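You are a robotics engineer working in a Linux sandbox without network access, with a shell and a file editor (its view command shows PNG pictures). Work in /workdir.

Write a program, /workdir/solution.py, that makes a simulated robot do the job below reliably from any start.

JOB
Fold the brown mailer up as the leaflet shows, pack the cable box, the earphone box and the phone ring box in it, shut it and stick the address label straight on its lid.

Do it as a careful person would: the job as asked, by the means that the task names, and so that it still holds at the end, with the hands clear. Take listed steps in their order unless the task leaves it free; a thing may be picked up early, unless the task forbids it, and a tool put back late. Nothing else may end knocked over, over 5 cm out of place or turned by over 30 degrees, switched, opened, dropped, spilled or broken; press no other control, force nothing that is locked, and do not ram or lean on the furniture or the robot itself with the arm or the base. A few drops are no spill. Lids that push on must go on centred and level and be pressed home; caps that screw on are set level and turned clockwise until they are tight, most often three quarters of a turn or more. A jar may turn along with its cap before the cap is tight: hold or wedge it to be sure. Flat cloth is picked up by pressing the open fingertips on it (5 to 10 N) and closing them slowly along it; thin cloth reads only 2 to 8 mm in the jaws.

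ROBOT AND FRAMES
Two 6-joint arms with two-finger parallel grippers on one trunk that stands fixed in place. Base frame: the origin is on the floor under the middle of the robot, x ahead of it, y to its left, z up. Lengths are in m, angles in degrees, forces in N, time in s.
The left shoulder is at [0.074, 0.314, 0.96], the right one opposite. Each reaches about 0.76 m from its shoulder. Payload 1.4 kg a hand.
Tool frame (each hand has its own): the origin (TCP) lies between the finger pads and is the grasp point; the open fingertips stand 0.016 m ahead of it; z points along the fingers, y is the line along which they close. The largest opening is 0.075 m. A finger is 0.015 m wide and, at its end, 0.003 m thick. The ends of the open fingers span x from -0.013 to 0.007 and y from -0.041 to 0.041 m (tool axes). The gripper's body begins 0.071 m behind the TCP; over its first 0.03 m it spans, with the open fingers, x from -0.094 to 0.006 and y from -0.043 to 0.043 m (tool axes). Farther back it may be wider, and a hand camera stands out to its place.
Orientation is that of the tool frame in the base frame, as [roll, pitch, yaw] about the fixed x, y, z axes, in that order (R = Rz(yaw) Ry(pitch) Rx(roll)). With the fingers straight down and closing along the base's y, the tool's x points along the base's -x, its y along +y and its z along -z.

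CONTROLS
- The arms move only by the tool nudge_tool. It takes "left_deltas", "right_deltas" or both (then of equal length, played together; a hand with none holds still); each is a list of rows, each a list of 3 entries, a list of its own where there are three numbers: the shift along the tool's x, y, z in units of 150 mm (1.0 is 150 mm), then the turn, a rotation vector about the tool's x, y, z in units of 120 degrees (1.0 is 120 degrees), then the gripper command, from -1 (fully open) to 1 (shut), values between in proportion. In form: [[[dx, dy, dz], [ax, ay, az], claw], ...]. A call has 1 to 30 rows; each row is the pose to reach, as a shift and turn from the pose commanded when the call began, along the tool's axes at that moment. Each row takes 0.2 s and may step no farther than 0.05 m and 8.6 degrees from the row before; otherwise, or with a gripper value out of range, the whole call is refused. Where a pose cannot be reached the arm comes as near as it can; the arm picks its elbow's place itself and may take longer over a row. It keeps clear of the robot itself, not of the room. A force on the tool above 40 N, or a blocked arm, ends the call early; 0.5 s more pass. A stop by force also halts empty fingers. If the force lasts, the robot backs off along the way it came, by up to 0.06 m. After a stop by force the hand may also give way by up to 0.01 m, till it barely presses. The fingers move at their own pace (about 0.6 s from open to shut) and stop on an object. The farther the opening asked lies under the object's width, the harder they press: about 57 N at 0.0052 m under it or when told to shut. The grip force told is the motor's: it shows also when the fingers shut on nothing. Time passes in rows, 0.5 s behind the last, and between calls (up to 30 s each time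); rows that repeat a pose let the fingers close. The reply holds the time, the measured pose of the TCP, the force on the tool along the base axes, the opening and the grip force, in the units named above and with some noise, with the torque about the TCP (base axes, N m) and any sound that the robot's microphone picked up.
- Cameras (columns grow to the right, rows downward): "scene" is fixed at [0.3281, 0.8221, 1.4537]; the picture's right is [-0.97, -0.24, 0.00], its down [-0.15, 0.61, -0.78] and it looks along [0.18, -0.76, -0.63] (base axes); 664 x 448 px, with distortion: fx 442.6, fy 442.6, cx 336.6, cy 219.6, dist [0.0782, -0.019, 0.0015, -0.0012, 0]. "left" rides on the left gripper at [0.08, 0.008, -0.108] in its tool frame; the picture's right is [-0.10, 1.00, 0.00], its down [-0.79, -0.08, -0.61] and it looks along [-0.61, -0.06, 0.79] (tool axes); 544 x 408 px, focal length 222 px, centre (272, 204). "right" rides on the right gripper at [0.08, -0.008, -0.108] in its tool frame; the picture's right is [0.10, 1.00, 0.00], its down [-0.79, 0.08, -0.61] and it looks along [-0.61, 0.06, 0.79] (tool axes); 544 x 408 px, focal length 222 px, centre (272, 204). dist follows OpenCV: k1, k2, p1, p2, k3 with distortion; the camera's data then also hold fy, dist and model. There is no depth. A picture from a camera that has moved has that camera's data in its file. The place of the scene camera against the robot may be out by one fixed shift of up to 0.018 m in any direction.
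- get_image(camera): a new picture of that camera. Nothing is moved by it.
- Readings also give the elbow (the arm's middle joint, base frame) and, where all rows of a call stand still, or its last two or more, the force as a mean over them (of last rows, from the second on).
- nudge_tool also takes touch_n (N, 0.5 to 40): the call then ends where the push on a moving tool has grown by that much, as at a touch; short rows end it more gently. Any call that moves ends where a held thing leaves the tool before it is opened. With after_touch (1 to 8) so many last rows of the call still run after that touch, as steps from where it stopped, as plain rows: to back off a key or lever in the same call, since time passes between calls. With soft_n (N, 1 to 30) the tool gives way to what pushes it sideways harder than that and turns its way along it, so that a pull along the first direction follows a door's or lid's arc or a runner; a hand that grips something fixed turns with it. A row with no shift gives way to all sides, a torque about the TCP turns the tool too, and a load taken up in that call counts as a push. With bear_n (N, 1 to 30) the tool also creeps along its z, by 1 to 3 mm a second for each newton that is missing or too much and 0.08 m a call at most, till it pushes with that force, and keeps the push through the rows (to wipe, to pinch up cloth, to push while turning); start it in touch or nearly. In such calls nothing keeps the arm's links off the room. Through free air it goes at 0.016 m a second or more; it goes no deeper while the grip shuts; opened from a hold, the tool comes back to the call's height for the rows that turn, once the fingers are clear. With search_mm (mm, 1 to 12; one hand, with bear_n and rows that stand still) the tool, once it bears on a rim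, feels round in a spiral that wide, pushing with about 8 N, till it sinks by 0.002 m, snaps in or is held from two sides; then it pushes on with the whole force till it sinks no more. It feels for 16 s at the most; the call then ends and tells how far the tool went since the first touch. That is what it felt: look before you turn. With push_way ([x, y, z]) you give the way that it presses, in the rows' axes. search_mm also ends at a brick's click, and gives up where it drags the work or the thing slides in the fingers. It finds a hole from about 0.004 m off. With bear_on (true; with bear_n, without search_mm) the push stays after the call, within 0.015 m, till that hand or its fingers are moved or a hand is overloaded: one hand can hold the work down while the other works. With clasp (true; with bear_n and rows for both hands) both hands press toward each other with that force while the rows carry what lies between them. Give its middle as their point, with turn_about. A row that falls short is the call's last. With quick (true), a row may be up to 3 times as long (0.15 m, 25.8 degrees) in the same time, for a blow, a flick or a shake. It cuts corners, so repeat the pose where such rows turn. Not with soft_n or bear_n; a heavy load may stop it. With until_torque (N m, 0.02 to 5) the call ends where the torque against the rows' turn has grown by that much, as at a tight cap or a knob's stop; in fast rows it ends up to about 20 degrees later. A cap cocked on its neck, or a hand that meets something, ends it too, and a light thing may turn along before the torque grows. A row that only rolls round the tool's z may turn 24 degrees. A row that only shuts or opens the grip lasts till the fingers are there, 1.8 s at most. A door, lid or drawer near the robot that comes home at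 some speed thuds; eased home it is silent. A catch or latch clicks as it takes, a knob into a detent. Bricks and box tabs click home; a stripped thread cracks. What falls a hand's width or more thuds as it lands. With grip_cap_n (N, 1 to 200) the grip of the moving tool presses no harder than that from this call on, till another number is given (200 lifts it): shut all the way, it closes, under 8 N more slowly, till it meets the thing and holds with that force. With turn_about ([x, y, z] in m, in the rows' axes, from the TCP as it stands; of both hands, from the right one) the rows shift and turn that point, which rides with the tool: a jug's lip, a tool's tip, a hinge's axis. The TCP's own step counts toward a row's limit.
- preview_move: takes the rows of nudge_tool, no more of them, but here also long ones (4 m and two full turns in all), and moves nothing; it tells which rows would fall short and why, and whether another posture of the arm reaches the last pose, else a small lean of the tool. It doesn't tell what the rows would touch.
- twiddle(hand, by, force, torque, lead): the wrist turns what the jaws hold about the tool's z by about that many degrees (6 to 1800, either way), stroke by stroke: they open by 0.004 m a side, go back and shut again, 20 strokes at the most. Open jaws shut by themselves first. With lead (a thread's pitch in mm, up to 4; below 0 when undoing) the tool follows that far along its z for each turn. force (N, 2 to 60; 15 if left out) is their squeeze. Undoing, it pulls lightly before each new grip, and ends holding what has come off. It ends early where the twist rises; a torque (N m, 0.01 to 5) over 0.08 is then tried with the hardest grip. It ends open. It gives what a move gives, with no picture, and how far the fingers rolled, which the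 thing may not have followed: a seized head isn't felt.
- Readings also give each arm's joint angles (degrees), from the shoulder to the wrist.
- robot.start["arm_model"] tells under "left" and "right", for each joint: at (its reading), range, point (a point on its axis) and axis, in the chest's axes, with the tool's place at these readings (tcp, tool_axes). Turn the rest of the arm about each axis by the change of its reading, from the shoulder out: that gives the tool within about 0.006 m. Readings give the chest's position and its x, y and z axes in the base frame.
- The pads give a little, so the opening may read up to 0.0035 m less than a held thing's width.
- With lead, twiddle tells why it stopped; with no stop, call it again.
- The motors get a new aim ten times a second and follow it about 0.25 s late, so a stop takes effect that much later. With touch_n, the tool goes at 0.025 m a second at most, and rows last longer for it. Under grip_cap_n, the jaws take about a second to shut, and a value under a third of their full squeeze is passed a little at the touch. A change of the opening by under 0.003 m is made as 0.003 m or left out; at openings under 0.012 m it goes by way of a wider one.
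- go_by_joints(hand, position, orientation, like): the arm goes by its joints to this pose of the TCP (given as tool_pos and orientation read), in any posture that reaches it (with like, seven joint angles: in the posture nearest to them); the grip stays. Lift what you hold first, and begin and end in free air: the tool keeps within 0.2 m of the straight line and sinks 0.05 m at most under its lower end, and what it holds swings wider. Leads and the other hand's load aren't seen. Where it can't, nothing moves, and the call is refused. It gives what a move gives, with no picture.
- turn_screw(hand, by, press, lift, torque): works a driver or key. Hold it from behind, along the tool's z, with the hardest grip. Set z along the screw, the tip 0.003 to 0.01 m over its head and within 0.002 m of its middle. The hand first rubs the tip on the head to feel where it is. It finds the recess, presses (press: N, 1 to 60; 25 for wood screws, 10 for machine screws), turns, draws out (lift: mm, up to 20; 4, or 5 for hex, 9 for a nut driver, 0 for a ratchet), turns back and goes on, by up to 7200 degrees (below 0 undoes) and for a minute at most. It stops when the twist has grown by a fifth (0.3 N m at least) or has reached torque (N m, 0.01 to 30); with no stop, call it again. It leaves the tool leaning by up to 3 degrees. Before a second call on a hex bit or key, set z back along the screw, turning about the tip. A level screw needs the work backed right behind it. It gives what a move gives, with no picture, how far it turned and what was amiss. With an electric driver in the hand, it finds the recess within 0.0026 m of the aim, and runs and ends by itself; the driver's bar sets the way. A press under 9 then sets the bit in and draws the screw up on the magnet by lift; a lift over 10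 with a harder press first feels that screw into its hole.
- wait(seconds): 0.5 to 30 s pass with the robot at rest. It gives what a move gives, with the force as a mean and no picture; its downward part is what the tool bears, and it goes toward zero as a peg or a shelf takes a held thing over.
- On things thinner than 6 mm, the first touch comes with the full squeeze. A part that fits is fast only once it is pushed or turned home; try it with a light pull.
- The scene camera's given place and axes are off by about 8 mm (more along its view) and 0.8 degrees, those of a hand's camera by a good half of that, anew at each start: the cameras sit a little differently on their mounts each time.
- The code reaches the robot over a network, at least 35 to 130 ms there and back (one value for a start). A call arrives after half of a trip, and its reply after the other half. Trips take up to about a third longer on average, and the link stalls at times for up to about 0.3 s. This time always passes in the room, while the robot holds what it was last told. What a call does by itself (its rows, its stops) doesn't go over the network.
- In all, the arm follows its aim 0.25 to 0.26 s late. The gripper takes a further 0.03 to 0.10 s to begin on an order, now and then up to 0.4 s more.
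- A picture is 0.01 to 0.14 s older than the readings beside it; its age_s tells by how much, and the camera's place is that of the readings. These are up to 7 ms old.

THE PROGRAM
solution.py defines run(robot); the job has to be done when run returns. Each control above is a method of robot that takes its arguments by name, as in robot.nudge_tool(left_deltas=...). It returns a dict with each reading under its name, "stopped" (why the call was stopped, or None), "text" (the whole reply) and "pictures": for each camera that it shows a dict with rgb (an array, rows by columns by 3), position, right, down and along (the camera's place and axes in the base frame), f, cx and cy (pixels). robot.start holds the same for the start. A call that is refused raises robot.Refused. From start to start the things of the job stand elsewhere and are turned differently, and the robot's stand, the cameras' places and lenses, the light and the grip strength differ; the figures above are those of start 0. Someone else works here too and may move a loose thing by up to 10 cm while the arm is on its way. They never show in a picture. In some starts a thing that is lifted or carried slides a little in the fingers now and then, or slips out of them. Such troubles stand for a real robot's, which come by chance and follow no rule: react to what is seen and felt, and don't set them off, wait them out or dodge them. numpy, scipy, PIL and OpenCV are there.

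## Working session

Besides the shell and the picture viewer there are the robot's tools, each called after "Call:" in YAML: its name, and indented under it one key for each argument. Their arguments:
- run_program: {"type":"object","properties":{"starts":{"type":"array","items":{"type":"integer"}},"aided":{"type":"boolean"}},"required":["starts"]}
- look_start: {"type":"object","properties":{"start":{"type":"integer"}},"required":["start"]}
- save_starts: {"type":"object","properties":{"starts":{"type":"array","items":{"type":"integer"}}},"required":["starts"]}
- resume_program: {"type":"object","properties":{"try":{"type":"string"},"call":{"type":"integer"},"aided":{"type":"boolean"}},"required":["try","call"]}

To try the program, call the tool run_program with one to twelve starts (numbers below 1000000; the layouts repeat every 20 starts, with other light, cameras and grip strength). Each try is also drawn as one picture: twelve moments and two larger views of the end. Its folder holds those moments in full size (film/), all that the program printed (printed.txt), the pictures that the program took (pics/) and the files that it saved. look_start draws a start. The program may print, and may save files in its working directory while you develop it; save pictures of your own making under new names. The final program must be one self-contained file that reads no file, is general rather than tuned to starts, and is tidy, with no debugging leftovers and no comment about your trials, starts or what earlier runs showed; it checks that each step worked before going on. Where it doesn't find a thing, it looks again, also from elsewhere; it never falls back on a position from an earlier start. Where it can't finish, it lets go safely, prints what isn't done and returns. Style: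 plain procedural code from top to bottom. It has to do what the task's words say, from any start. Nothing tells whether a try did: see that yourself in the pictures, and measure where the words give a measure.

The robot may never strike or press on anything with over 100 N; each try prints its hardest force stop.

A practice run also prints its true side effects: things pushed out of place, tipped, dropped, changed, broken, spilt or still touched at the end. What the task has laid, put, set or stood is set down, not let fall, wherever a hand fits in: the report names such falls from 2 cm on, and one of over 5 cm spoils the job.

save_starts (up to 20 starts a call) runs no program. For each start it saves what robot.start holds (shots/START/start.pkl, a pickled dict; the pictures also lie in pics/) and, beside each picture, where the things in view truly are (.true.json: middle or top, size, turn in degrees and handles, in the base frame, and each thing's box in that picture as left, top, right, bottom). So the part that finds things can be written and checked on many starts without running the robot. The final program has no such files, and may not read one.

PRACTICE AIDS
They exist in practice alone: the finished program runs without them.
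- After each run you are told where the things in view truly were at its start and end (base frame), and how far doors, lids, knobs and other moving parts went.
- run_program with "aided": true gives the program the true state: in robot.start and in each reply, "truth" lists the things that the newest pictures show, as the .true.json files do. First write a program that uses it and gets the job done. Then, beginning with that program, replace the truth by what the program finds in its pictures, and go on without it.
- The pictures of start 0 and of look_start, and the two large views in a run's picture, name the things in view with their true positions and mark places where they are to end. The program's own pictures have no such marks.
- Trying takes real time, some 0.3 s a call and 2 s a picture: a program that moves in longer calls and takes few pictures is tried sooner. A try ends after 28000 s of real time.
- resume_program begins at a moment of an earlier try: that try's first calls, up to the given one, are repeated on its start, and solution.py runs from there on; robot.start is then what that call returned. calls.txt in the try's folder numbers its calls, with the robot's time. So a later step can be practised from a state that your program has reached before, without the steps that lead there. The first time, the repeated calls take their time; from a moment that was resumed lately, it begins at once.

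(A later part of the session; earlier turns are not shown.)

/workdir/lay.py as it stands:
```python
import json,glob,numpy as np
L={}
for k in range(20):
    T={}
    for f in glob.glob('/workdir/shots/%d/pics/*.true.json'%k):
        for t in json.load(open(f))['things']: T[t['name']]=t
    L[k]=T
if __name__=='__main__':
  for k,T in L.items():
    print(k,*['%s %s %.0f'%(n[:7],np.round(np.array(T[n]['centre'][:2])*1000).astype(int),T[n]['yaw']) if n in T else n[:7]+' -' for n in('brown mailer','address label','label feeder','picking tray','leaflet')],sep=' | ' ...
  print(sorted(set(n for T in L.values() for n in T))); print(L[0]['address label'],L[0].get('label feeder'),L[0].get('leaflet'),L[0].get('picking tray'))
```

```bash
cd /workdir; cat steps.py
```

```text
from lib import *
X,Y,Z=np.eye(3)
def pin(h,x,y,R,N,F=(0,0),Mz=0,w=0,high=90):
    """press the fingertips on the card"""
    p=np.array([x,y,3.]); go(h,W(h,p+high*Z-50*R[:,2]*[1,1,0],R,w),W(h,p+12*Z,R),step=40); a=at(h)-p; go(h,W(h,p,R,F=-3*Z),step=4)
    b=at(h)-p; p=at(h); go(h,W(h,p,R,F=(*F,-N),M=Mz*Z),step=12); rep(h,'pin %s %s'%(a.round(),b.round()))
def slide(h,x,y,turn):
    p,R=at(h),ori(h); c0,R0,y0=S.c,S.Rm,yaw(); c1=np.array([x,y,.75]); way=(c1-c0)*1000+(rot(Z,turn)-R0)@p; path=[W(h,p,R,F=-7*Z)]
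    for t in np.linspace(0,1,6)[1:]:
        S.c=c0+t*(c1-c0); S.Rm=rot(Z,y0+t*(turn-y0)); path.append(W(h,p,R,F=-7*Z+4*S.Rm.T@way/(np.linalg.norm(way)+3)))
    go(h,*path,step=12); p=at(h); go(h,W(h,p,ori(h),F=-12*Z),step=12); rep(h,'slid')
def unpin(h,up=80):
    p,R=at(h),ori(h); go(h,W(h,p+3*Z,R),W(h,p+up*Z-50*R[:,2]*[1,1,0],R),step=25)
def yaw(): return np.degrees(np.arctan2(S.Rm[1,0],S.Rm[0,0]))
def drag(x,y,turn):
    R={h:mori(45*SG[h],20,0) for h in H}; p={h:np.array([100.*SG[h],10,3]) for h in H}
    move(**{h:[W(h,p[h]+90*Z,R[h],0),W(h,p[h]+12*Z,R[h])] for h in H},step=40)
    move(**{h:[W(h,p[h],R[h],F=-8*Z)] for h in H},step=4); p={h:at(h) for h in H}
    c0,R0,y0=S.c,S.Rm,yaw(); c1=np.array([x,y,.75]); path={h:[] for h in H}
    way={h:(c1-c0)*1000+(rot(Z,turn)-R0)@p[h] for h in H}
    for t in np.linspace(0,1,6)[1:]:
        S.c=c0+t*(c1-c0); S.Rm=rot(Z,y0+t*(turn-y0))
        for h in H: path[h].append(W(h,p[h],R[h],F=-8*Z+4.5*S.Rm.T@way[h]/(np.linalg.norm(way[h])+3)))
    move(**path,step=12); rep('left'); rep('right'); move(**{h:[W(h,at(h)+3*Z,R[h]),W(h,at(h)+90*Z,R[h])] for h in H},step=25); park(*H); look(); rep('right','dragged')
def catch(h,edge,inw,R,w,tip,pre,gap=7):
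    """plant the tip outside an edge and load it against the edge; returns the table's level"""
    edge=np.array([*edge,0.]); inw=np.array([*inw,0.]); p=edge-gap*inw
    go(h,W(h,p+70*Z,R,w,tip),W(h,p+9*Z,R,w,tip),step=40); go(h,W(h,p-4*Z,R,w,tip),step=4); edge[2]=at(h,tip)[2] if not D.dry else 3
    C=compliance(h,edge,R,tip); go(h,W(h,edge,R,w,tip,inw*pre-Z*(C[2]@inw*pre+3)/C[2,2]),step=8); rep(h,'catch',tip)
    return edge[2]
def spring(a): return np.clip(np.minimum(a,20+.23*(a-20)),0,40)
def square(): calibrate(D.key); park(*H); look(); drag(.335,-.04,-90); print(S.c)
def hold(h,spots,N,F,path,states,Mz=0,ww=0,high=90,heads=(0,45,90)):
    """pin the card at one of the spots, clear of the other hand's path and of the card's states"""
    others=shapes(OTHER[h],path,ww); states=[frames(**{**S.a,**a}) for a in states]
    skip=[n for n in box.PAN if all(F_[n][0][2,2]>.98 and abs(F_[n][1][2])<8 for F_ in states)]
    R=lambda o:mori(o[1]*SG[h],o[2],o[3]*SG[h])
    o=best([o for o in itertools.product(spots,heads,(5,15,25,35),(0,-15,15,30)) if o[3]==0 or o[0][2:]==(0,)],lambda o:room(h,W(h,(*o[0][:2],3),R(o),F=(*F,-N)),(*o[0],75)[2],others,states,skip),'pin')
    pin(h,*o[0][:2],R(o),N,F,Mz,(*o[0],75)[2],high)
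def chain(a): return dict(bw=a,lid=min(9,.55*a),tuck=0)
def tuckarc(a,R,w,pre,t,dz=0,x=72.5,z=1.5):
    p=on('tuck',x,228,z,**chain(a)); r=p-[x,51.5,1.5]
    return W('right',p+dz*Z,R,w,fA(w),-pre*X+t*np.cross(X,r)/np.linalg.norm(r))
def backarc(a,f): return touch('right','tuck',(45,228),chain(a) if f else dict(bw=a),mori(0,np.clip(20-a/5,-5,20),50),f,side=-f*X)
def tucklift(pre=5.5):
    h='right'; w=60; A=fA(w); p0=best((10,15,20,25,30),lambda p:room(h,tuckarc(0,mori(0,p,8),w,pre,0),w)[:1]+[60-p]); R=lambda a:mori(0,p0+min(a,22),8); angs=range(5,31,5)
    hold('left',[(-45,38)],30,(pre/2,0),[tuckarc(a,R(a),w,pre,.5) for a in(0,30)],[chain(30)],-.5,60,heads=(0,))
    z0=catch(h,(72.5,228),(-1,0),R(0),w,A,pre); go(h,tuckarc(0,R(0),w,pre,0,z0-1.5),step=5)
    go(h,*[tuckarc(a,R(a),w,pre,.5,z0-1.5) for a in angs],step=25); rest(10); snap('scene'); rep(h,'up',A)
    go(h,tuckarc(30,R(30),w,-5,0)); unpin('left'); look('scene','right',bw=15); rep(h,'off',A)
def tuckpush():
    h='right'; a0=S.a['bw']; p=on('tuck',0,228,**S.a)*[1,1,0]+2*Z; R=mori(0,20-a0/5,50); go(h,W(h,p+[100,0,70],R,0))
    hold('left',[(-65,0,55)],24,(0,1),[backarc(a,1) for a in(50,78)],[chain(80)])
    go(h,W(h,p+[88,0,0],R),W(h,p+[48,0,0],R),step=12); rep(h,'in')
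    go(h,*[backarc(a,1) for a in np.linspace(a0+12,78,6)],step=25); rest(10); snap('scene'); rep(h,'held')
    go(h,*[backarc(a,0) for a in(60,45,28)],step=40); unpin('left'); look('scene','right',bw=48); rep(h,'off')
def backfold():
    h='right'; hold('left',[(-175,10),(-190,10)],22,(0,1),[backarc(136,1)],[chain(a) for a in(90,110,125,137)],.1,heads=(90,))
    go(h,*[backarc(a,1) for a in np.linspace(S.a['bw'],136,7)],step=30); rest(15); snap('scene'); rep(h,'held')
    go(h,*[backarc(a,0) for a in(115,90,62)],step=40); go(h,W(h,at(h)+[70,0,0],ori(h))); look('scene','right',bw=78); rep(h,'off')
def backpress():
    h='right'; R=mori(30,0,30); hold('left',[(-175,0),(-190,0)],24,(0,0),[backarc(130,1),wallhold(h)],[chain(a) for a in(90,110,125,137,155)],0,heads=(90,))
    S.a['fw']=65; wallfree(h); look('scene','right',fw=55); rep(h,'free'); a0=S.a['bw']-10
    down=[touch(h,n,(30,v),dict(bw=a),R,f,side=.4*f*rot(X,a)@-Y) for n,v,a,f in(('tuck',228,128,1),('lid',180,129,1),('lid',135,130,1.2),('bw',90,131,2))]
    p=on('tuck',45,228,bw=a0); go(h,W(h,(160,20,170),mori(0,15,40),0),W(h,p+[70,8,0],mori(0,10,50)),backarc(a0,0))
    go(h,*[backarc(a,1) for a in np.linspace(a0+12,120,5)],step=30); go(h,*down,step=15)
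    go(h,*[touch(h,'bw',(30,96),dict(bw=a),R,f) for a,f in((140,6),(150,14),(156,22))],step=8); rest(3); snap('scene'); rep(h,'pressed'); rest(22); snap('scene'); rep(h,'held')
    go(h,*down[::-1],*[backarc(a,0) for a in(115,95,80)],step=25); go(h,W(h,at(h)+[80,0,0],ori(h))); look('scene','right',bw=95); rep(h,'off')
def touch(h,n,xy,a,R,f,w=0,tip=TIP,gap=0,flat=0,side=0,face=1):
    """command that lays the fingers against the outside of panel n at angles a and pushes with f"""
    Rn,t=frames(**{**S.a,**a})[n]; away=-face*Rn[:,2]*[1,1,1-flat]; away/=np.linalg.norm(away)
    p=Rn@(*xy,0)+t+np.arange(50)[:,None]*away; P=box.fingers(w); P=P[P[:,1]*tip[1]>=0]
    Q=(p[:,None]+(P-tip)@R.T-t)@Rn; k=np.argmin(((face*(Q[...,2]-1.5)>-1.5)&(box.outside(Q,n)<0)).any(1))
    return W(h,p[k]+gap*away,R,w,tip,face*f*Rn[:,2]+side)

def rock():
    h='right'; unpin('left'); park('left'); a0=S.a['bw']+.7*S.a['lid']; R=lambda a:mori(0,np.interp(a,(35,85),(28,14)),0)
    def arc(a,v,gap=0):
        wp=touch(h,'tuck',(0,v),dict(bw=a,lid=0),R(a),0,60,gap=gap,face=-1); check(a,h,wp,60,rock=a0-a); return wp
    go(h,W(h,(120,-20,225),mori(0,14,25),60),arc(a0+8,262,35),arc(a0+8,243,5))
    go(h,*[arc(a,np.interp(a,(30,a0),(220,240))) for a in np.linspace(a0,30,6)],step=12)
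    snap('scene'); rep(h,'rocked'); go(h,W(h,at(h)+[40,0,110],R(30)),W(h,(150,0,250),mori(60,20,0))); look('scene','right',rock=75); rep(h,'over')
def wallhold(h,w=0,F=(0,0,0),back=0,**a):
    """hand on the front wall, near its own end"""
    s=SG[h]; p,R=held('fw',50*s,-96,-90+38*s,s,**{**S.a,**a}); wp=W(h,p-back*R[:,2],R,w,GP,F); check(a,h,wp,w,**a); return wp
def wallgrip(h):
    go(h,wallhold(h,50,back=75),wallhold(h,50),step=25); go(h,*[wallhold(h,0)]*3); rep(h,'grip',GP)
def wallfree(h): go(h,*[wallhold(h,40)]*2,wallhold(h,40,back=75),step=20)
def frontfold():
    h='right'; wallgrip(h)
    go(h,wallhold(h,rock=58),step=15); c0,c1=S.c,np.array([.385,S.c[1],.75]); y0=yaw()
    for r,f,t in((50,14,0),(40,32,.1),(30,48,.35),(20,64,.6),(10,80,.85),(0,100,1)):
        S.c=c0+t*(c1-c0); S.Rm=rot(Z,y0+t*(-90-y0)); go(h,wallhold(h,F=-1.5*Z,rock=r,fw=f),step=12)
    S.a.update(rock=0,fw=100); rest(3); c=S.c; look('scene','right'); rep(h,'down %s'%(S.c-c),GP)
def frontpush():
    h='right'; R=mori(90,20,-20)
    def arc(a,f,gap=0):
        wp=touch(h,'fw',(10,-92),dict(fw=a),R,f,gap=gap); check(a,h,wp,0,fw=a); return wp
    a0=S.a['fw']; go(h,W(h,(170,-30,180),mori(45,15,20)),W(h,(10,-115,85),R,0),arc(a0,0,14),step=15)
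    go(h,*[arc(a,3+a/45) for a in np.linspace(a0+10,135,7)],step=10)
    rest(10); snap('scene'); rep(h,'held'); go(h,*[arc(a,0) for a in(115,90,60)],step=15); go(h,W(h,at(h)+70*Z,R)); unpin('left'); park('left'); look(fw=89); rep(h,'off')
def ear(h,end):
    s=SG[h]; n=h[0]+end+'e'; y=75 if end=='b' else -75
    T=np.array([(-44,0,5,48),(0,0,8,48),(45,10,32,45),(90,28,32,45),(130,15,38,42),(160,0,38,40)] if end=='b' else [(0,-30,15,30),(45,-18,28,33),(90,0,30,32)])
    def R(a): head,pitch,lean=[np.interp(a,T[:,0],c) for c in T.T[1:]]; return mori(-s*head,pitch,s*lean)
    def arc(a,f,gap=0):
        wp=touch(h,n,(116*s,y),{n:a},R(a),f,gap=gap); check((n,a),h,wp,0,**{n:a}); return wp
    a0=S.a[n]; wp=arc(a0,0,12); p=S.Rm.T@((wp[3][0]-S.c)*1000+wp[3][1]@TIP)
    go(h,W(h,p+[75*s,0,70],R(a0),0),wp,step=25)
    go(h,*[arc(a,np.interp(a,(90,160),(2,4))) for a in np.linspace(a0+10,166,12)],step=12); snap('scene',h); rep(h,n); rest(10)
    go(h,*[arc(a,0) for a in(130,100,75)],step=15); p=at(h); go(h,W(h,p+[45*s,-15,70],ori(h))); S.a[n]=92; snap('scene',h); rep(h,'off')
def nudge(h):
    s=SG[h]; R=mori(0,10,50*s)
    def arc(a,gap=0):
        wp=touch(h,h[0]+'wing',(103*s,178),dict(bw=a),R,.5*(gap==0),gap=gap); check(a,h,wp,0,bw=a); return wp
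    p=on(h[0]+'wing',103*s,178,bw=60); go(h,W(h,(170*s,0,130),R),W(h,p+[65*s,0,10],R),arc(60),*[arc(a) for a in(75,88,100)],step=20)
    go(h,arc(90),arc(78),step=12); go(h,W(h,at(h)+[70*s,0,20],R)); snap('scene'); rep(h,'nudged')
def ears(h):
    o=OTHER[h]; S.watch=(); look(); wallgrip(o)
    if h=='right': wallfree(h)
    f=82 if h=='left' else 90; go(o,wallhold(o,F=-2*Z,fw=f)); look('scene',fw=f); ear(h,'b'); look('scene',h); ear(h,'f')
def crease(h):
    o=OTHER[h]; s=SG[h]; n=h[0]+'ow'; park(h); f=82 if h=='left' else 90
    go(o,*[wallhold(o,F=-1.5*Z,roll=k*s,fw=f,**{n:k}) for k in(10,20,30,40)],step=12); rest(10); snap('scene'); rep(o,'rolled',GP)
    go(o,*[wallhold(o,F=-2*Z,roll=k*s,fw=f if k else 91,**{n:22}) for k in(28,15,0)],step=15); look('scene',h,fw=90,**{n:22}); rep(o,'level',GP)
def carry(o,x,y):
    go(o,wallhold(o,up=6)); S.c=np.array([x,y,.75]); S.Rm=rot(Z,-90); go(o,wallhold(o,up=6),wallhold(o,F=-2*Z),step=15); look('scene',OTHER[o]); rep(o,'carried',GP)
def sidelift(h):
    if h=='right': carry('left',.385,.03)
    s=SG[h]; n=h[0]; a0=S.a[n+'ow']; R=lambda a:mori(0,np.interp(a,(20,70),(10,33)),s*np.interp(a,(20,90),(48,20))); inner=fB if s>0 else fA
    def arc(a,f,w):
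        wp=touch(h,n+'iw',(187*s,-8),{n+'ow':a},R(a),f,w,inner(w)); check(a,h,wp,w,**{n+'ow':a}); return wp
    p=on(n+'iw',187*s,-8,**S.a); go(h,W(h,p+[42*s,0,90],R(a0),0),W(h,(p[0]+42*s,-8,max(p[2]-22,6)),R(a0)),W(h,(p[0],-8,max(p[2]-22,6)),R(a0)),step=25)
    go(h,*[arc(a,1,0) for a in np.linspace(a0+8,55,4)],*[arc(a,1,w) for a,w in((61,14),(67,25),(73,36),(78,46),(83,56),(88,66))],step=15); S.a[n+'ow']=88; snap('scene',h); rep(h,'up',inner(66))
def sideroll(h):
    s=SG[h]; n=h[0]; o=OTHER[h]; inner=fB if s>0 else fA; S.watch=(n+'ow',n+'wt',n+'iw','bw','fw',n+'be',n+'fe')
    w=66; path=[]
    for b in(10,25,40,60,80,95):
        a={n+'ow':90,n+'wt':b*.7,n+'iw':b*.3}
        wp=touch(h,n+'iw',(187*s,-5),a,mori(0,33,s*np.interp(b,(20,90),(20,10))),2.5,w,inner(w)); check((b,w),h,wp,w,**a); path.append(wp)
    go(h,*path,step=10)
    snap('scene',o); rep(h,b,inner(w))
    wps=[W(h,(x*s,-5,z),mori(0,33,s*np.interp(z,(40,55),(0,10))),w,inner(w),(-s,0,-fz)) for x,z,w,fz in((55,55,38,4),(62,48,29,5),(63,36,28,5),(62,22,29,4),(62,16,29,3))]
    go(h,*[wp for wp in wps for _ in(0,1)],step=6); snap('scene'); rep(h,'under',inner(29)); R=mori(0,33,0)
    go(h,*[W(h,((90-w/2)*s,-5,z),R,w,F=f*Z) for w,z,f in((22,17,-1),(16,19,0),(0,22,0)) for _ in(0,1)]); snap('scene'); rep(h,'near')
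    p=np.array([85*s,-5,22]); go(h,*[W(h,p,R,0)]*2); snap('scene'); rep(h,'pinch')
    if not D.dry and not 6<S.read[h+'_gripper_width']*1000<13: raise Trouble('no double wall')
    for f in(0,20):
        go(h,W(h,p,R,F=-f*Z),step=6,grip_cap_n=7); snap('scene'); rep(h,(f,S.read[h+'_finger_force']))
    p=at(h); go(h,W(h,p,R),W(h,p,R,40),W(h,p,R,40),grip_cap_n=200); snap('scene',h,o); rep(h,'opened'); S.a.update({n+'ow':90,n+'wt':90,n+'iw':90}); S.watch=()
    if not D.dry and S.truth[n+'ow']['now']<86: raise Trouble('not locked')
def step(f,*a):
    g=lambda:f(*a); g.__name__=' '.join([f.__name__,*a]); return g
def side(h): return [step(f,h) for f in(ears,crease,sidelift,sideroll,toppress)]
def letgo(): unpin('left'); park('left'); look()
def toppress(h):
    s=SG[h]; n=h[0]; o=OTHER[h]; S.watch=(n+'ow',n+'wt',n+'iw','bw','fw',n+'be',n+'fe')
    go(h,W(h,(80*s,-15,90),mori(0,28,10*s),40)); look('scene',h,o)
    R=mori(0,25,45*s); go(h,W(h,(76*s,-10,75),R,0))
    for f in(3,8):
        go(h,W(h,(76*s,-10,54),R,0,F=(0,0,-f)),step=6); rest(1); snap('scene'); rep(h,f)
    go(h,W(h,(90*s,-10,90),R,0)); snap('scene',o,h); rep(h,'off')

def pick(name,pitch,ends,ahead):
    h='left'; p=np.array([0,-ahead,10.])
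    def frame(o): S.Rm=rot(Z,o[0]); R=mori(0,o[1],0); return [min(room(h,W(h,q,R),62)[:2]) for q in(p,p+30*Z-50*R[:,2])]+[60-2*abs(o[1]-pitch)]
    for _ in range(4):
        t=S.truth[name]; S.c=np.array(t['centre'][:2]+[.75]); wd=t['size'][1-ends]*1000
        o=best([(t['yaw']+k-90*ends,pitch+d) for k in(-90,90) for d in range(-20,21,5) if pitch+d<38],frame,'pick'); frame(o); R=mori(0,o[1],0)
        high=W(h,p+30*Z-50*R[:,2],R,None); go(h,high[:2]+(min(wd+22,75),high[3]),step=40); go(h,W(h,p+30*Z,R),step=20); snap(h)
        if np.linalg.norm(np.array(S.truth[name]['centre'])-t['centre'])>.003: go(h,high); continue
        go(h,W(h,p,R),step=8); go(h,*[W(h,p,R,0)]*2,grip_cap_n=12); low=at(h)[2]; go(h,W(h,p+30*Z,R),high,step=25); snap(h,'scene'); rep(h,'lifted')
        if D.dry or S.read[h+'_gripper_width']>.03: return low+t['size'][ends]*500*abs(np.sin(np.radians(o[1]-pitch))),wd
def pack(name,x,y,pitch,ends,ahead):
    h='left'; S.watch=('bw','fw')
    if name=='cable box': wallfree(h); park(*H); look()
    home=S.c,S.Rm; low,wd=pick(name,pitch,ends,ahead); S.c,S.Rm=home; R=mori(0,pitch,-4*np.sign(x)*(y>0)); p=np.array([x,y-ahead,low])
    go(h,W(h,(-230,-30,130),mori(0,20,0)),W(h,(x,-30,125),R),step=40); look('scene',h)
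    for q in(p+70*Z-10*Y,p+17*Z-10*Y,p): check(name,h,W(h,q,R),wd+6)
    go(h,W(h,p+70*Z-10*Y,R),step=20); go(h,W(h,p+17*Z-10*Y,R),W(h,p+3*Z-2*Y,R),W(h,p,R),step=10); snap(h); rep(h,'down')
    go(h,*[W(h,p,R,wd+6)]*2,W(h,p+20*Z,R),W(h,p+110*Z-(y+30)*Y,R),step=20,grip_cap_n=200); look('scene',h); t=S.truth[name]
    print('  placed',S.Rm.T@(np.array(t['centre'])-S.c)*1000,t['yaw']-yaw(),t['tilt']); rep(h,'off'); go(h,W(h,(-230,-30,130),mori(0,20,0)),step=40)
def lidpose(h,z=1.5,v=152): return on('lid',61*SG[h],v,z,**S.a),mori(90*SG[h],65,0)
def swing(h,n,arc,a,end,f,fmax,tip,by):
    """fold panel n to the end angle; the push follows how far the finger trails, and the other hand pushes back"""
    par,p0,ax,_=box.PAN[n]; Rp,t=frames(**S.a)[par]; hinge=Rp@(*p0,1.5)+t; ax=Rp@(*ax,0); now=a; o=OTHER[h]; g,Rg=at(o),ori(o)
    for _ in range(20):
        a=min(a+by,max(now+2*by,a),end); wp=arc(a,f); p=S.Rm.T@((wp[3][0]-S.c)*1000+wp[3][1]@tip); F=-.7*f*frames(**{**S.a,n:a})[n][0][:,2]*[1,1,0]
        move(**{h:[wp],o:[W(o,g,Rg,F=F,M=np.cross(p-g,F)/1000)]},step=12)
        u,v=np.cross(ax,p-hinge),np.cross(ax,g+Rg@ori(o).T@(at(h,tip)-at(o))-hinge); lag=np.arctan2(np.cross(v,u)@ax,u@v); now=a-np.degrees(lag); r=np.linalg.norm(u)
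        f=np.clip(f+(.6 if lag>0 else .1)*lag*r**3/(u@compliance(h,p,ori(h),tip)@u),0,fmax); snap('scene'); rep(h,'%d now %.0f f %.1f'%(a,now,f),tip)
        if a==end and now>end-15: break
    return W(o,g,Rg)
def lidgrip():
    h='left'; S.watch=('bw','lid','tuck','lwing','rwing'); look('scene',h); p,R=lidpose(h)
    go(h,W(h,(-200,20,140),mori(-60,40,0),50),W(h,p-95*R[:,2],R),step=30); go(h,W(h,p,R),step=15); go(h,*[W(h,p,R,0)]*3); look('scene',h); rep(h,'held')
def flap():
    h='right'; w=60; R=mori(90,45,0); tip=fB(w)
    def arc(a,f,gap=0):
        wp=touch(h,'tuck',(20,246),dict(tuck=a),R,f,w,tip,gap); check(a,h,wp,w,tuck=a); return wp
    go(h,W(h,(180,20,170),mori(60,30,0),w,tip),W(h,(160,78,195),R,w,tip),arc(0,0,16),step=30); go(h,arc(8,3),step=12)
    calm=swing(h,'tuck',arc,8,108,8,16,tip,17); rest(4); snap('scene'); rep(h,'held')
    move(right=[arc(a,f) for a,f in((95,4),(80,1),(62,0))]+[arc(55,0,20)],left=[calm],step=12); go(h,W(h,(160,50,200),R,w,tip),step=25); look('scene',h,tuck=62); rep(h,'off')
def wing(h):
    s=SG[h]; n=h[0]+'wing'; w=60; tip=(fB if s>0 else fA)(w); R=lambda a:mori(90*s,np.interp(a,(40,120),(52,76)),0)
    def arc(a,f,gap=0):
        wp=touch(h,n,(112*s,158),{n:a},R(a),f,w,tip,gap); check(a,h,wp,w,**{n:a}); return wp
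    if h=='left': p,Rg=at(h),ori(h); go(h,*[W(h,p,Rg,40)]*2,W(h,p-100*Rg[:,2],Rg),step=20); look('scene',h)
    go(h,W(h,(170*s,75,135),R(0),w,tip),arc(0,0,12),step=30); calm=swing(h,n,arc,0,135,3.5,10,tip,23)
    p,R=lidpose(h,3,164 if h=='left' else 152); check('pinch',h,W(h,p,R),6,**{n:178})
    move(**{h:[W(h,p-[s*w/6,0,0],R,w) for w in(45,30,30,18,18,0,0,0)],OTHER[h]:[calm]},step=10); S.a[n]=175; look('scene',h); rep(h,'pinched')
def unpinch(h):
    p,R=at(h),ori(h); Rl=frames(**S.a)['lid'][0]; s=SG[h]
    go(h,*[W(h,p,R,25)]*2,W(h,p+Rl@[15*s,4,10],R,60),W(h,p+Rl@[75*s,25,10],R),step=10); S.a[h[0]+'wing']=103
def lidfold():
    h='left'; o='right'; unpinch(o); p,R=at(h),ori(h); hinge=on('lid',0,109.3,**S.a); a0=S.a['lid']; Ro=mori(58,62,0)
    def arc(a,f=0,c=1):
        T=rot(X,a-a0); q=hinge+T@(p-hinge); F=-.8*f*Y; M=min(a/20,1)*.25*X+(np.cross(hinge-q,-5*Z)*X+np.cross(on('tuck',0,240,**{**S.a,'lid':a,'tuck':112})-q,F))/1000
        wp=W(h,q,T@R,F=F-5*Z,M=M); c and check(a,h,wp,6,lid=a); return wp
    def push(a,t,f,gap=0):
        wp=touch(o,'tuck',(0,np.interp(a,(52,67),(246,234))),dict(lid=a,tuck=t),Ro,f,gap=gap); check((a,t),o,wp,0,lid=a,tuck=t); return wp
    def reach(y): S.Rm=rot(Z,y); return [slack(h,*wp[:2]) for wp in(arc(51,0,0),arc(67,0,0),arc(67,6.5,0))]
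    y0=yaw(); c0=S.c; c1=S.c=np.array([.40,c0[1],.75]); y1=best(range(-122,-80,3),reach,'yaw'); path=[]
    for a in(5,15,25,35,44,51): S.Rm=rot(Z,y0+(y1-y0)*a/51); S.c=c0+(c1-c0)*a/51; path.append(arc(a))
    go(h,*path,step=10); S.a['lid']=51; snap('scene'); rep(h,'folded'); go(o,W(o,(150,-80,140),mori(70,40,0),0),W(o,(35,-85,125),Ro),step=30); go(o,push(51,S.a['tuck'],0,10),step=12)
    for a,t,f in((51,75,2),(51,88,4.5),(51,100,5.5),(51,110,6),(52,120,6),(56,120,6),(60,120,6.5),(64,118,6.5),(67,115,6.5)):
        move(left=[arc(a,f)],right=[push(a,t,f)],step=6); snap('scene'); rep(o,(a,t))
    move(left=[arc(67)],right=[push(67,100,0,14)],step=6); S.a.update(lid=67,tuck=102); look('scene',o); rep(h,'in')
def shut():
    h='right'; o='left'; R=mori(70,45,0)
    def top(a,f,gap=0,v=190):
        wp=touch(h,'lid',(5,v),dict(lid=a),R,f,gap=gap); check(a,h,wp,0,lid=a); return wp
    a0=S.a['lid']; go(h,W(h,(20,-60,125),mori(65,55,0)),top(a0,0,20),top(a0,3.5),step=12); snap('scene'); rep(h,'on')
    p,Ro=at(o),ori(o); go(o,*[W(o,p,Ro,14)]*2,W(o,p-25*Ro[:,2],Ro),W(o,(-115,-5,90),rot(X,50)@mori(-90,55,0)),step=8); go(o,W(o,(-170,-5,120),mori(-80,35,0))); snap('scene',o); rep(h,'free')
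    for a,f in((74,4),(80,4.5),(86,5),(90,7),(90,12)): go(h,top(a,f),step=6); snap('scene'); rep(h,(a,f))
    rest(3); go(h,top(90,0),W(h,at(h)+[30,0,80],R),step=10); rest(5); look(lid=90); rep(h,'off')
def packing(): return [step(lambda a=a:pack(*a)) for a in(('cable box',-38,8,34,0,0),('earphone box',23,28,42,1,7),('phone ring box',23,-11,24,1,3))]
def flatgrip(az,t,cam=-1):
    b=rot(Z,az)@rot(Y,-t)@X; xt=cam*np.cross(Z,b); xt/=np.linalg.norm(xt); return np.array([xt,np.cross(-b,xt),-b]).T
def lab(tag):
    if D.dry: return
    t=S.truth['address label']; print('  label',tag,S.Rm.T@(np.array(t['centre'])-S.c)*1000,t['yaw'],t['tilt'],t['size'],t['foot_top_z'],'w',S.read['right_gripper_width'],'?'*(t['t']!=S.read['clock']))
def labelpick():
    h='right'; home=S.c,S.Rm; t=S.truth['address label']; S.c=np.array(t['centre'][:2]+[.75]); S.Rm=rot(Z,t['yaw']); R=flatgrip(-50,22); p=np.array([6,-30,77.]); b=rot(Z,-50)@X
    go(h,W(h,p+70*b+70*Z,mori(40,35,0),50,GP),W(h,p+50*b+10*Z,R,50,GP),step=35); e=settle(h,p+40*b,R,50,GP); snap(h); rep(h,e,GP); go(h,W(h,p+e,R,50,GP),step=10); snap(h,'scene'); lab('open'); rep(h,'',GP)
    go(h,*[W(h,p+e,R,w,GP) for w in(30,15,0,0)]); snap(h,'scene'); lab('shut')
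    go(h,W(h,p+12*Z,R,0,GP),step=4); go(h,W(h,p+[0,-15,35],R,0,GP),W(h,p+[0,-30,80],R,0,GP),step=12); snap(h,'scene'); lab('off'); rep(h,'',GP); S.c,S.Rm=home
def labeltest0(): calibrate(D.key); park(*H); look()
def labeltest():
    h='right'; o='left'; R=flatgrip(-50,22); p=np.array([6,-30,6.])
    go(o,W(o,(-150,-30,60),mori(-80,40,0),0)); go(h,W(h,p+[120,0,130],R,0,GP),W(h,p+90*Z,R,0,GP),step=30); snap(h,o,'scene'); lab('over'); rep(h,'',GP)

def labellay(top=61.,ts=range(14,30,2)):
    h='right'; o='left'; c=np.array([15,2,top]); g=c+[6,-30,0]; Rl=mori(-90,35,0)
    def margins(t): return room(h,W(h,g+6*Z,flatgrip(-50,t),0,GP),14)[:2]+[70-3*abs(t-14)]
    t=best(ts,margins,'tilt'); R=flatgrip(-50,t); b=-R[:,2]*[1,1,0]; b/=np.linalg.norm(b)
    move(right=[W(h,g+[110,0,110],R,0,GP),W(h,g+55*Z,R,0,GP)],left=[W(o,(-110,10,130),Rl,0)],step=30); look('scene',h,o); lab('over')
    for z in(30,21,14,8):
        wp=W(h,g+z*Z-b*(z-8)/8,R,0,GP); check(z,h,wp,0); e=settle(h,g+z*Z-b*(z-8)/8,R,0,GP); snap(h,o,'scene'); lab(z); rep(h,'',GP)
    g=g+e; p=c+[-12,20,0]; check('press',o,W(o,p,Rl),0); go(o,W(o,p+15*Z,Rl),step=25); go(o,W(o,p,Rl,F=-6*Z),step=4); snap(o,h,'scene'); lab('pressed'); rep(o)
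    go(h,*[W(h,g+14*Z,R,14,GP)]*2); snap(o,h); lab('open')
    for d in(10,20,40): go(h,W(h,g+14*Z+d*b,R,14,GP),step=4); snap(o,h,'scene'); lab(d); rep(h,'',GP)
    go(h,W(h,g+70*Z+40*b+40*X,R,14,GP),step=20); go(o,W(o,p+12*Z,Rl),step=8); snap(o,h,'scene'); lab('free')
    for q in((15,25,0),(15,0,0),(-15,-5,0),(-15,-28,0),(15,-28,0)): go(o,W(o,c+q+12*Z,Rl),W(o,c+q,Rl,F=-5*Z),W(o,c+q+12*Z,Rl),step=6)
    park(h); go(o,W(o,(-60,0,140),Rl),step=25); look(); lab('done'); rep(o)
    if not D.dry: print(S.truth['address label'])
def clear(): park(*H)
```

```bash
cd /workdir; cat lib.py; cat dv.py; cat solution.py | tail -60
```

```text
import sys, numpy as np, re, pickle, os, glob, json, itertools
from kin import *
from cal import fk,qof,mount,crease_obs,crease_res,least_squares
from geo import boxes,sat,BODY,TABLE,sub,KJ
import box
from box import on,frames,held
np.set_printoptions(precision=3,suppress=True,linewidth=200)
H=('left','right'); SG={'left':-1,'right':1}; OTHER={'left':'right','right':'left'}
DOWN=rpy([180,0,180]); TIP=np.array([0,0,16.]); GP=np.array([0,0,4.])
class S: pass
class D: robot=None; dry=False; shots=[]; log=[]
class Trouble(Exception): pass
NAMES={'front wall':'fw','back wall':'bw','lid':'lid','tuck flap':'tuck'}
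for s in('left','right'):
    for a,b in(('front ear','fe'),('back ear','be'),('outer wall','ow'),('wall top','wt'),('inner wall','iw'),('lid wing','wing')): NAMES[s+' '+a]=s[0]+b
def call(name,**k):
    r=getattr(D.robot,name)(**k); S.n+=1; note(r)
    for l in r['text'].split('\n'):
        if re.search('click|sound|hear|thud|crack|snap',l): print('   SOUND',S.n,l[:120])
    return r
def note(r):
    if 'left_tool_pos' in r: S.read={k:v for k,v in r.items() if k not in('pictures','truth')}
    new={NAMES.get(t['name'][13:],t['name']):dict(t,t=S.read['clock']) for t in r.get('truth',[])}; S.truth.update(new)
    if 'brown mailer' in new and new['brown mailer']['tilt']<2:
        b=new['brown mailer']; Rb=rot([0,0,1],b['yaw'])
        for n,kids,e in(('bw',('lid','lbe','rbe'),(0,1,0)),('fw',('lfe','rfe'),(0,-1,0)),('low',('lwt',),(-1,0,0)),('row',('rwt',),(1,0,0))):
            k=next((k for k in kids if k in new),None)
            if n not in new and k:
                p=Rb.T@(np.array(new[k]['pivot'])-b['centre'])*1000; S.truth[n]=dict(t=S.read['clock'],now=(np.degrees(np.arctan2(p[2],p@e-(51.5 if e[1] else 88.3)))+90)%360-90)
def meas(h): return np.array(S.read[h+'_tool_pos']),rpy(S.read[h+'_orientation'])
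def init(robot,key):
    D.robot=robot; D.key=key
    if robot.start['clock']>0.5:
        f=max(glob.glob('/workdir/st/%s_*.pkl'%key),key=lambda f:(abs(float(f[:-4].split('_')[-1])-robot.start['clock'])<.26,os.path.getmtime(f)))
        for k,v in pickle.load(open(f,'rb')).items(): setattr(S,k,v)
        print('resumed',f,robot.start['clock']); note(robot.start); return
    S.n=0;S.truth={};S.step=0;S.a={};S.off={h:np.zeros(6) for h in H}; note(robot.start)
    S.cmd={h:meas(h) for h in H}; S.w={h:75. for h in H}; S.pose={}
    t=S.truth['brown mailer']; S.c=np.array(t['centre'][:2]+[.75]); S.Rm=rot([0,0,1],t['yaw'])
def mark(name):
    if D.dry: print('==',name); return
    call('wait',seconds=.5); print('== before',name,'call',S.n)
    pickle.dump({k:v for k,v in vars(S).items() if k[0]!='_'},open('/workdir/st/%s_%.2f.pkl'%(D.key,S.read['clock']),'wb'))
def mori(head=0,pitch=0,lean=0): return rot([0,0,1],90+head)@rot([1,0,0],lean)@rot([0,1,0],-pitch)@DOWN
def fA(w): return np.array([0,-w/2,16.])
def fB(w): return np.array([0,w/2,16.])
def world(p,R,tip): return S.c+S.Rm@(np.array(p,float)-R@tip)/1000,S.Rm@R
def W(h,p,R,w=None,tip=TIP,F=(0,0,0),M=(0,0,0)):
    """command that brings the point tip of the hand to p and loads it with F and M"""
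    pw,Rw=world(p,R,tip); q=aik(h,pw,Rw)
    if q is None: raise Trouble('%s hand cannot reach %s'%(h,np.round(p)))
    _,_,P,A,_=fk(h,q,True); tau=np.cross(A,pw+Rw@tip/1000-P)@(S.Rm@np.array(F,float))+A@(S.Rm@np.array(M,float))
    return fk(h,q-S.off[h]+np.degrees(tau/KJ))+(w,(pw,Rw))
def compliance(h,p,R,tip):
    pw,Rw=world(p,R,tip); _,_,P,A,_=fk(h,aik(h,pw,Rw),True); J=S.Rm.T@np.cross(A,pw+Rw@tip/1000-P).T; return 1000*(J/KJ)@J.T
def dense(p0,R0,w0,wps,step,ang):
    out=[]
    for wp in wps:
        p,R=wp[:2]; w=w0 if wp[2] is None else wp[2]
        rv=Rot.from_matrix(R0.T@R).as_rotvec(degrees=True)
        n=int(max(1,np.ceil(np.linalg.norm(p-p0)*1000/step),np.ceil(np.linalg.norm(rv)/ang)))
        out+=[(p0+(p-p0)*k/n,R0@Rot.from_rotvec(rv*k/n,degrees=True).as_matrix(),w) for k in range(1,n+1)]
        p0,R0,w0=p,R,w
    return out
def audit(P):
    m=dict(slack=99,body=99,hands=99)
    for k in range(max(map(len,P.values()))):
        at={h:P[h][k] if h in P else S.cmd[h]+(S.w[h],) for h in H}; sl={h:slack(h,*at[h][:2]) for h in H}
        m['slack']=min(m['slack'],*[sl[h] for h in P])
        if min(sl.values())<-50: continue
        B={h:boxes(h,*at[h]) for h in H}
        m['hands']=min(m['hands'],sat(B['left'],B['right'])); m['body']=min(m['body'],*[sat(sub(B[h],slice(0,9)),BODY) for h in P])
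    return m
def move(left=None,right=None,step=30,ang=7,**kw):
    I={h:w for h,w in(('left',left),('right',right)) if w}
    P={h:dense(*S.cmd[h],S.w[h],w,step,ang) for h,w in I.items()}; n=max(map(len,P.values()))
    for h in P: P[h]+=[P[h][-1]]*(n-len(P[h]))
    m=audit(P)
    if m['slack']<3 or min(m['body'],m['hands'])<5: print('  !!',list(P),{k:round(float(v)) for k,v in m.items()})
    if D.dry and step>=25:
        Q=box.sheet(frames(**S.a))@S.Rm.T+1000*S.c
        for h in P:
            g=[]
            for p,R,w in P[h]:
                if slack(h,p,R)>-20: c,A,e=sub(boxes(h,p,R,w),slice(1,None)); g.append((abs(np.einsum('kni,kij->knj',Q-c[:,None],A))-e[:,None]).max(2).min())
            if g and min(g[1:-2],default=99)<4: print('  transit',h,sys._getframe(2).f_code.co_name,sys._getframe(2).f_lineno,np.round(g).astype(int).clip(-99,99)[-14:])
    i=0
    while i<n:
        j=min(n,i+30)
        for h in P:
            j=next((k for k in range(i,j) if np.trace(S.cmd[h][1].T@P[h][k][1])<0.15),j)
        a={h+'_deltas':[[(S.cmd[h][1].T@(p-S.cmd[h][0])/.15).tolist(),(Rot.from_matrix(S.cmd[h][1].T@R).as_rotvec(degrees=True)/120).tolist(),float(1-w/37.5)] for p,R,w in P[h][i:j]] for h in P}
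        if not D.dry:
            if min(m['body'],m['hands'])<5 or m['slack']<3:
                t=call('preview_move',**a)['text']
                if 'fall short' in t: raise Trouble(t[:200])
            r=call('nudge_tool',**a,**kw)
            for h in P: D.log.append((h,[aik(h,*x[:2]) for x in P[h][i:j]],qof(S.read,h),r[h+'_ft_force'],S.read['clock']))
            extra={k:r[k] for k in r if not k.startswith(('left_','right_','chest','stopped')) and k not in('text','clock','truth','pictures') and 'allow' not in k and 'stops so far' not in k}
            if extra: print('   extra:',extra)
            if r['stopped'] and 'left the tool' in r['stopped']:
                print('   ',r['stopped'][:60]); k=i+int(re.search(r'row (\d+)',r['stopped']).group(1))-1
                for h in P: S.cmd[h]=meas(h); P[h]=dense(*S.cmd[h],S.w[h],P[h][k:],step+1,ang+.5)
                i,n=0,max(map(len,P.values()))
                for h in P: P[h]+=[P[h][-1]]*(n-len(P[h]))
                continue
            if r['stopped'] or 'out of reach' in r['text']: raise Trouble('stopped: %s'%r['stopped'])
        for h in P: S.cmd[h]=P[h][j-1][:2]; S.w[h]=P[h][j-1][2]
        i=j
    for h in I: S.pose[h]=I[h][-1][3]
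def go(h,*wps,**kw): move(**{h:list(wps)},**kw)
def true(h): return S.pose[h] if D.dry else fk(h,qof(S.read,h)+S.off[h])
def at(h,tip=TIP):
    p,R=true(h); return S.Rm.T@((p-S.c)*1000+R@tip)
def ori(h): return S.Rm.T@true(h)[1]
def force(h): return S.Rm.T@np.array(S.read[h+'_ft_force'])
def snap(*cams,tag=''):
    if D.dry: return
    for c in cams:
        pic=call('get_image',camera=c)['pictures'][c]
        D.shots.append(dict(cam=c,tag=tag,pic=pic,read=dict(S.read),truth=dict(S.truth),c=S.c,Rm=S.Rm,a=dict(S.a),off=dict(S.off)))
    return pic
def dump(): pickle.dump(D.shots,open('shots.pkl','wb')); pickle.dump(D.log,open('log.pkl','wb'))
def rep(h,tag='',tip=TIP):
    if D.dry: return
    t=S.truth['brown mailer']; old=lambda t:'' if t['t']==S.read['clock'] else '?'
    print(tag,h[0],*np.round(at(h,tip)).astype(int),'F',*np.round(force(h)).astype(int),'w%.1f'%(S.read[h+'_gripper_width']*1000),'|',*np.round(S.Rm.T@(np.array(t['centre'])-S.c)*1000).astype(int),'%.0f'%t['yaw'],str(t['tilt'])+old(t),'|',*['%s=%.0f%s'%(n,t['now'],old(t)) for n,t in sorted(S.truth.items()) if n in box.PAN and abs(t['now'])>1.5 and (not S.watch or n in S.watch)])
S.watch=()
def look(*cams,**expect):
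    S.a.update(expect)
    if D.dry: return
    snap(*(cams or('scene','left','right')),tag='look'); t=S.truth['brown mailer']
    S.Rm=rot([0,0,1],t['yaw']); S.c=np.array(t['centre'][:2]+[.75])
    if 'rock' in expect: S.a['rock']=t['tilt']; S.c+=S.Rm[:,1]*.0515*(np.cos(np.radians(t['tilt']))-1)
    S.a.update({n:t['now'] for n,t in S.truth.items() if n in box.PAN and t['t']==S.read['clock']})
def absolute(h,p,R,w=None): return fk(h,aik(h,np.array(p),R)-S.off[h])+(w,(np.array(p),R))
def park(*hs): move(**{h:[absolute(h,(.27,-.33*SG[h],1.0),rot([0,0,1],30*SG[h])@DOWN)] for h in hs},step=45,ang=8)
def calibrate(key): S.off={h:np.array(v) for h,v in json.load(open('/workdir/cal_%s.json'%key)).items()}
def runsteps(robot,key,steps):
    init(robot,key)
    try:
        for k,f in enumerate(steps):
            if k<S.step: continue
            S.step=k; mark(f.__name__); f()
        S.step=len(steps); mark('end')
    except Trouble as e: print('TROUBLE',e)
    snap('scene','left','right'); dump()
def room(h,wp,w,others=(),states=(),skip=()):
    """margins (mm) of a command: joints, robot's body, other hand, table, card"""
    m=[3*slack(h,*wp[:2])]
    if m[0]<0: return m
    b=boxes(h,*wp[:2],w); p,R=wp[3]
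    return m+[sat(sub(b,slice(0,9)),BODY),min([sat(b,o) for o in others],default=99),2*sat(sub(boxes(h,p,R,w),slice(2,None)),TABLE),
              min([2*armgap(h,p,R,w,F)[0] for F in states],default=99)]
def armgap(h,p,R,w,F):
    """gap (mm) between the card and the arm behind the fingers"""
    c,A,e=sub(boxes(h,p,R,w),slice(2,None)); P=box.sheet(F)@S.Rm.T+1000*S.c
    d=(abs(np.einsum('kni,kij->knj',P-c[:,None],A))-e[:,None]).max(2).min(1); return d.min(),d.argmin()+2
def check(tag,h,wp,w,other=None,**a):
    if not D.dry: return
    F=frames(**{**S.a,**a}); o=OTHER[h]; p,R=wp[3]; P=(box.fingers(w)@R.T+(p-S.c)*1000)@S.Rm
    m=room(h,wp,w,[boxes(o,*(other or S.cmd[o])[:2],S.w[o])])
    print('  ',tag,'slack %.0f'%(m[0]/3),*(['body %.0f hands %.0f table %.0f'%(m[1],m[2],m[3]/2),'card %.0f(%d)'%armgap(h,p,R,w,F),'fingers',*['%s:%.0f'%(n,d) for n in box.PAN for d in[box.pdist(P,n,F).min()] if d<10]] if m[0]>0 else []))
def best(options,margins,label=''):
    def score(o):
        try: m=margins(o)
        except Trouble: return -99,[]
        return min(m)+.02*np.minimum(m,40).sum(),m
    (s,m),o=max(((score(o),o) for o in options),key=lambda t:t[0][0]); print('  best',label,o,np.round(m)); return o
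def shapes(h,wps,w): return [boxes(h,*wp[:2],w) for wp in wps]
def load(h,tip=TIP):
    """force and moment that the hand exerts at tip, from how far the joints trail their command"""
    if D.dry: return np.zeros(3),np.zeros(3)
    q=qof(S.read,h); p,R,P,A,_=fk(h,q,True); J=np.c_[np.cross(A,p+R@tip/1000-P),A]
    w=np.linalg.solve(J.T@J+1e-5*np.eye(6),J.T@(KJ*np.radians(aik(h,*S.cmd[h])-q))); return S.Rm.T@w[:3],S.Rm.T@w[3:]

def rest(t):
    if not D.dry: call('wait',seconds=t)
def settle(h,p,R,w=None,tip=TIP):
    e=np.zeros(3)
    for _ in range(3):
        go(h,W(h,p+e,R,w,tip),step=12); d=p-at(h,tip)
        if np.linalg.norm(d)<2: break
        e=e+.8*d
    return e
import sys,glob,pickle,json,time,os
def dbg(*a): pass
def audit(*a): pass
for _f in sorted(glob.glob('/workdir/src/[a-z]_*.py')): exec(compile(open(_f).read(),_f,'exec'))
np.set_printoptions(precision=2,suppress=True,linewidth=200)
OLD={'fw':'front','bw':'back','lid':'lid','tuck':'flap'}
for _h in HANDS:
    for a,b in(('fe','front ear'),('be','back ear'),('ow','outer'),('wt','top'),('iw','inner'),('wing','wing')): OLD[_h[0]+a]=_h+' '+b
def shots(run): return pickle.load(open(glob.glob('/workdir/runs/%03d_*'%run)[0]+'/shots.pkl','rb'))
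def overlay(views,scale=1):
    clues,found,d=S.clues; i=0; out=[]
    for v,c in zip(views,clues):
        im=cv2.resize((255*(v.picture['rgb'][...,::-1]/255.)**.7).astype(np.uint8),None,fx=2,fy=2)
        for k in range(len(c.seen)):
            p=(c.centre[k]+d[i]*c.normal[k]+.5)*2-.5; e=c.normal[k][::-1]*[1,-1]*4
            cv2.line(im,tuple(((p-e)*16).astype(int)),tuple(((p+e)*16).astype(int)),((0,255,0) if c.outline[k] else (255,255,0)) if found[i] else ((0,0,255) if c.outline[k] else (255,0,255)),1,cv2.LINE_AA,4); i+=1
        if v.camera=='scene' and len(c.seen): im=cv2.resize(cv2.getRectSubPix(im,(544,408),tuple(2*c.centre.mean(0))),None,fx=2,fy=2)
        out.append(cv2.resize(im,(int(544*scale),int(408*scale)),interpolation=cv2.INTER_AREA))
    return out
def save(I,n=3):
    while len(I)%n and len(I)>n: I.append(I[0]*0)
    cv2.imwrite('/workdir/v/a.png',np.vstack([np.hstack(I[i:i+n]) for i in range(0,len(I),n)]))
def looks(run):
    G={}
    for s in shots(run): G.setdefault(s['read']['clock'],{})[s['cam']]=s
    for t,g in G.items():
        s=list(g.values())[-1]; T=s['truth']; b=T['brown mailer']
        if b['t']!=t: continue
        fold={OLD[n]:v['now'] for n,v in T.items() if n in OLD}; fresh={OLD[n] for n,v in T.items() if n in OLD and v['t']==t}
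        pose=np.r_[np.array(b['centre'][:2])*1000,b['yaw']]
        if b['tilt']>30 and abs(fold.get('front',0))<10: fold['rock']=b['tilt']; pose[:2]+=(rot(Z,b['yaw'])@Y)[:2]*51.5*(np.cos(np.radians(b['tilt']))-1)
        elif b['tilt']>0: continue
        yield t,[make_view(c,x['pic'],x['read']) for c,x in g.items()],pose,fold,fresh,s
def setup10():
    S.mounts=pickle.load(open('/workdir/m10.pkl','rb')); S.wood={'scene':[.09],'right':[.08],'left':[.11]}
    S.errors={h:np.array(v) for h,v in json.load(open('/workdir/cal_10.json')).items()}; S.errors['scene']=np.zeros(6)
from lay import L as LAY
def start(k):
    st=pickle.load(open('/workdir/shots/%d/start.pkl'%k,'rb')); S.errors={c:np.zeros(6) for c in CAMERAS}; S.wood={}
    S.mounts={h:find_mount(h,st['pictures'][h]) for h in HANDS}; views=[make_view(c,st['pictures'][c],st) for c in CAMERAS]
    for v in views: learn_wood(v)
    return st,views
import sys; sys.path.insert(0,'/workdir')
from steps import *
def run(robot): runsteps(robot,'10',[labeltest0,labelpick,step(lambda:labellay(3.,[34]))])
```

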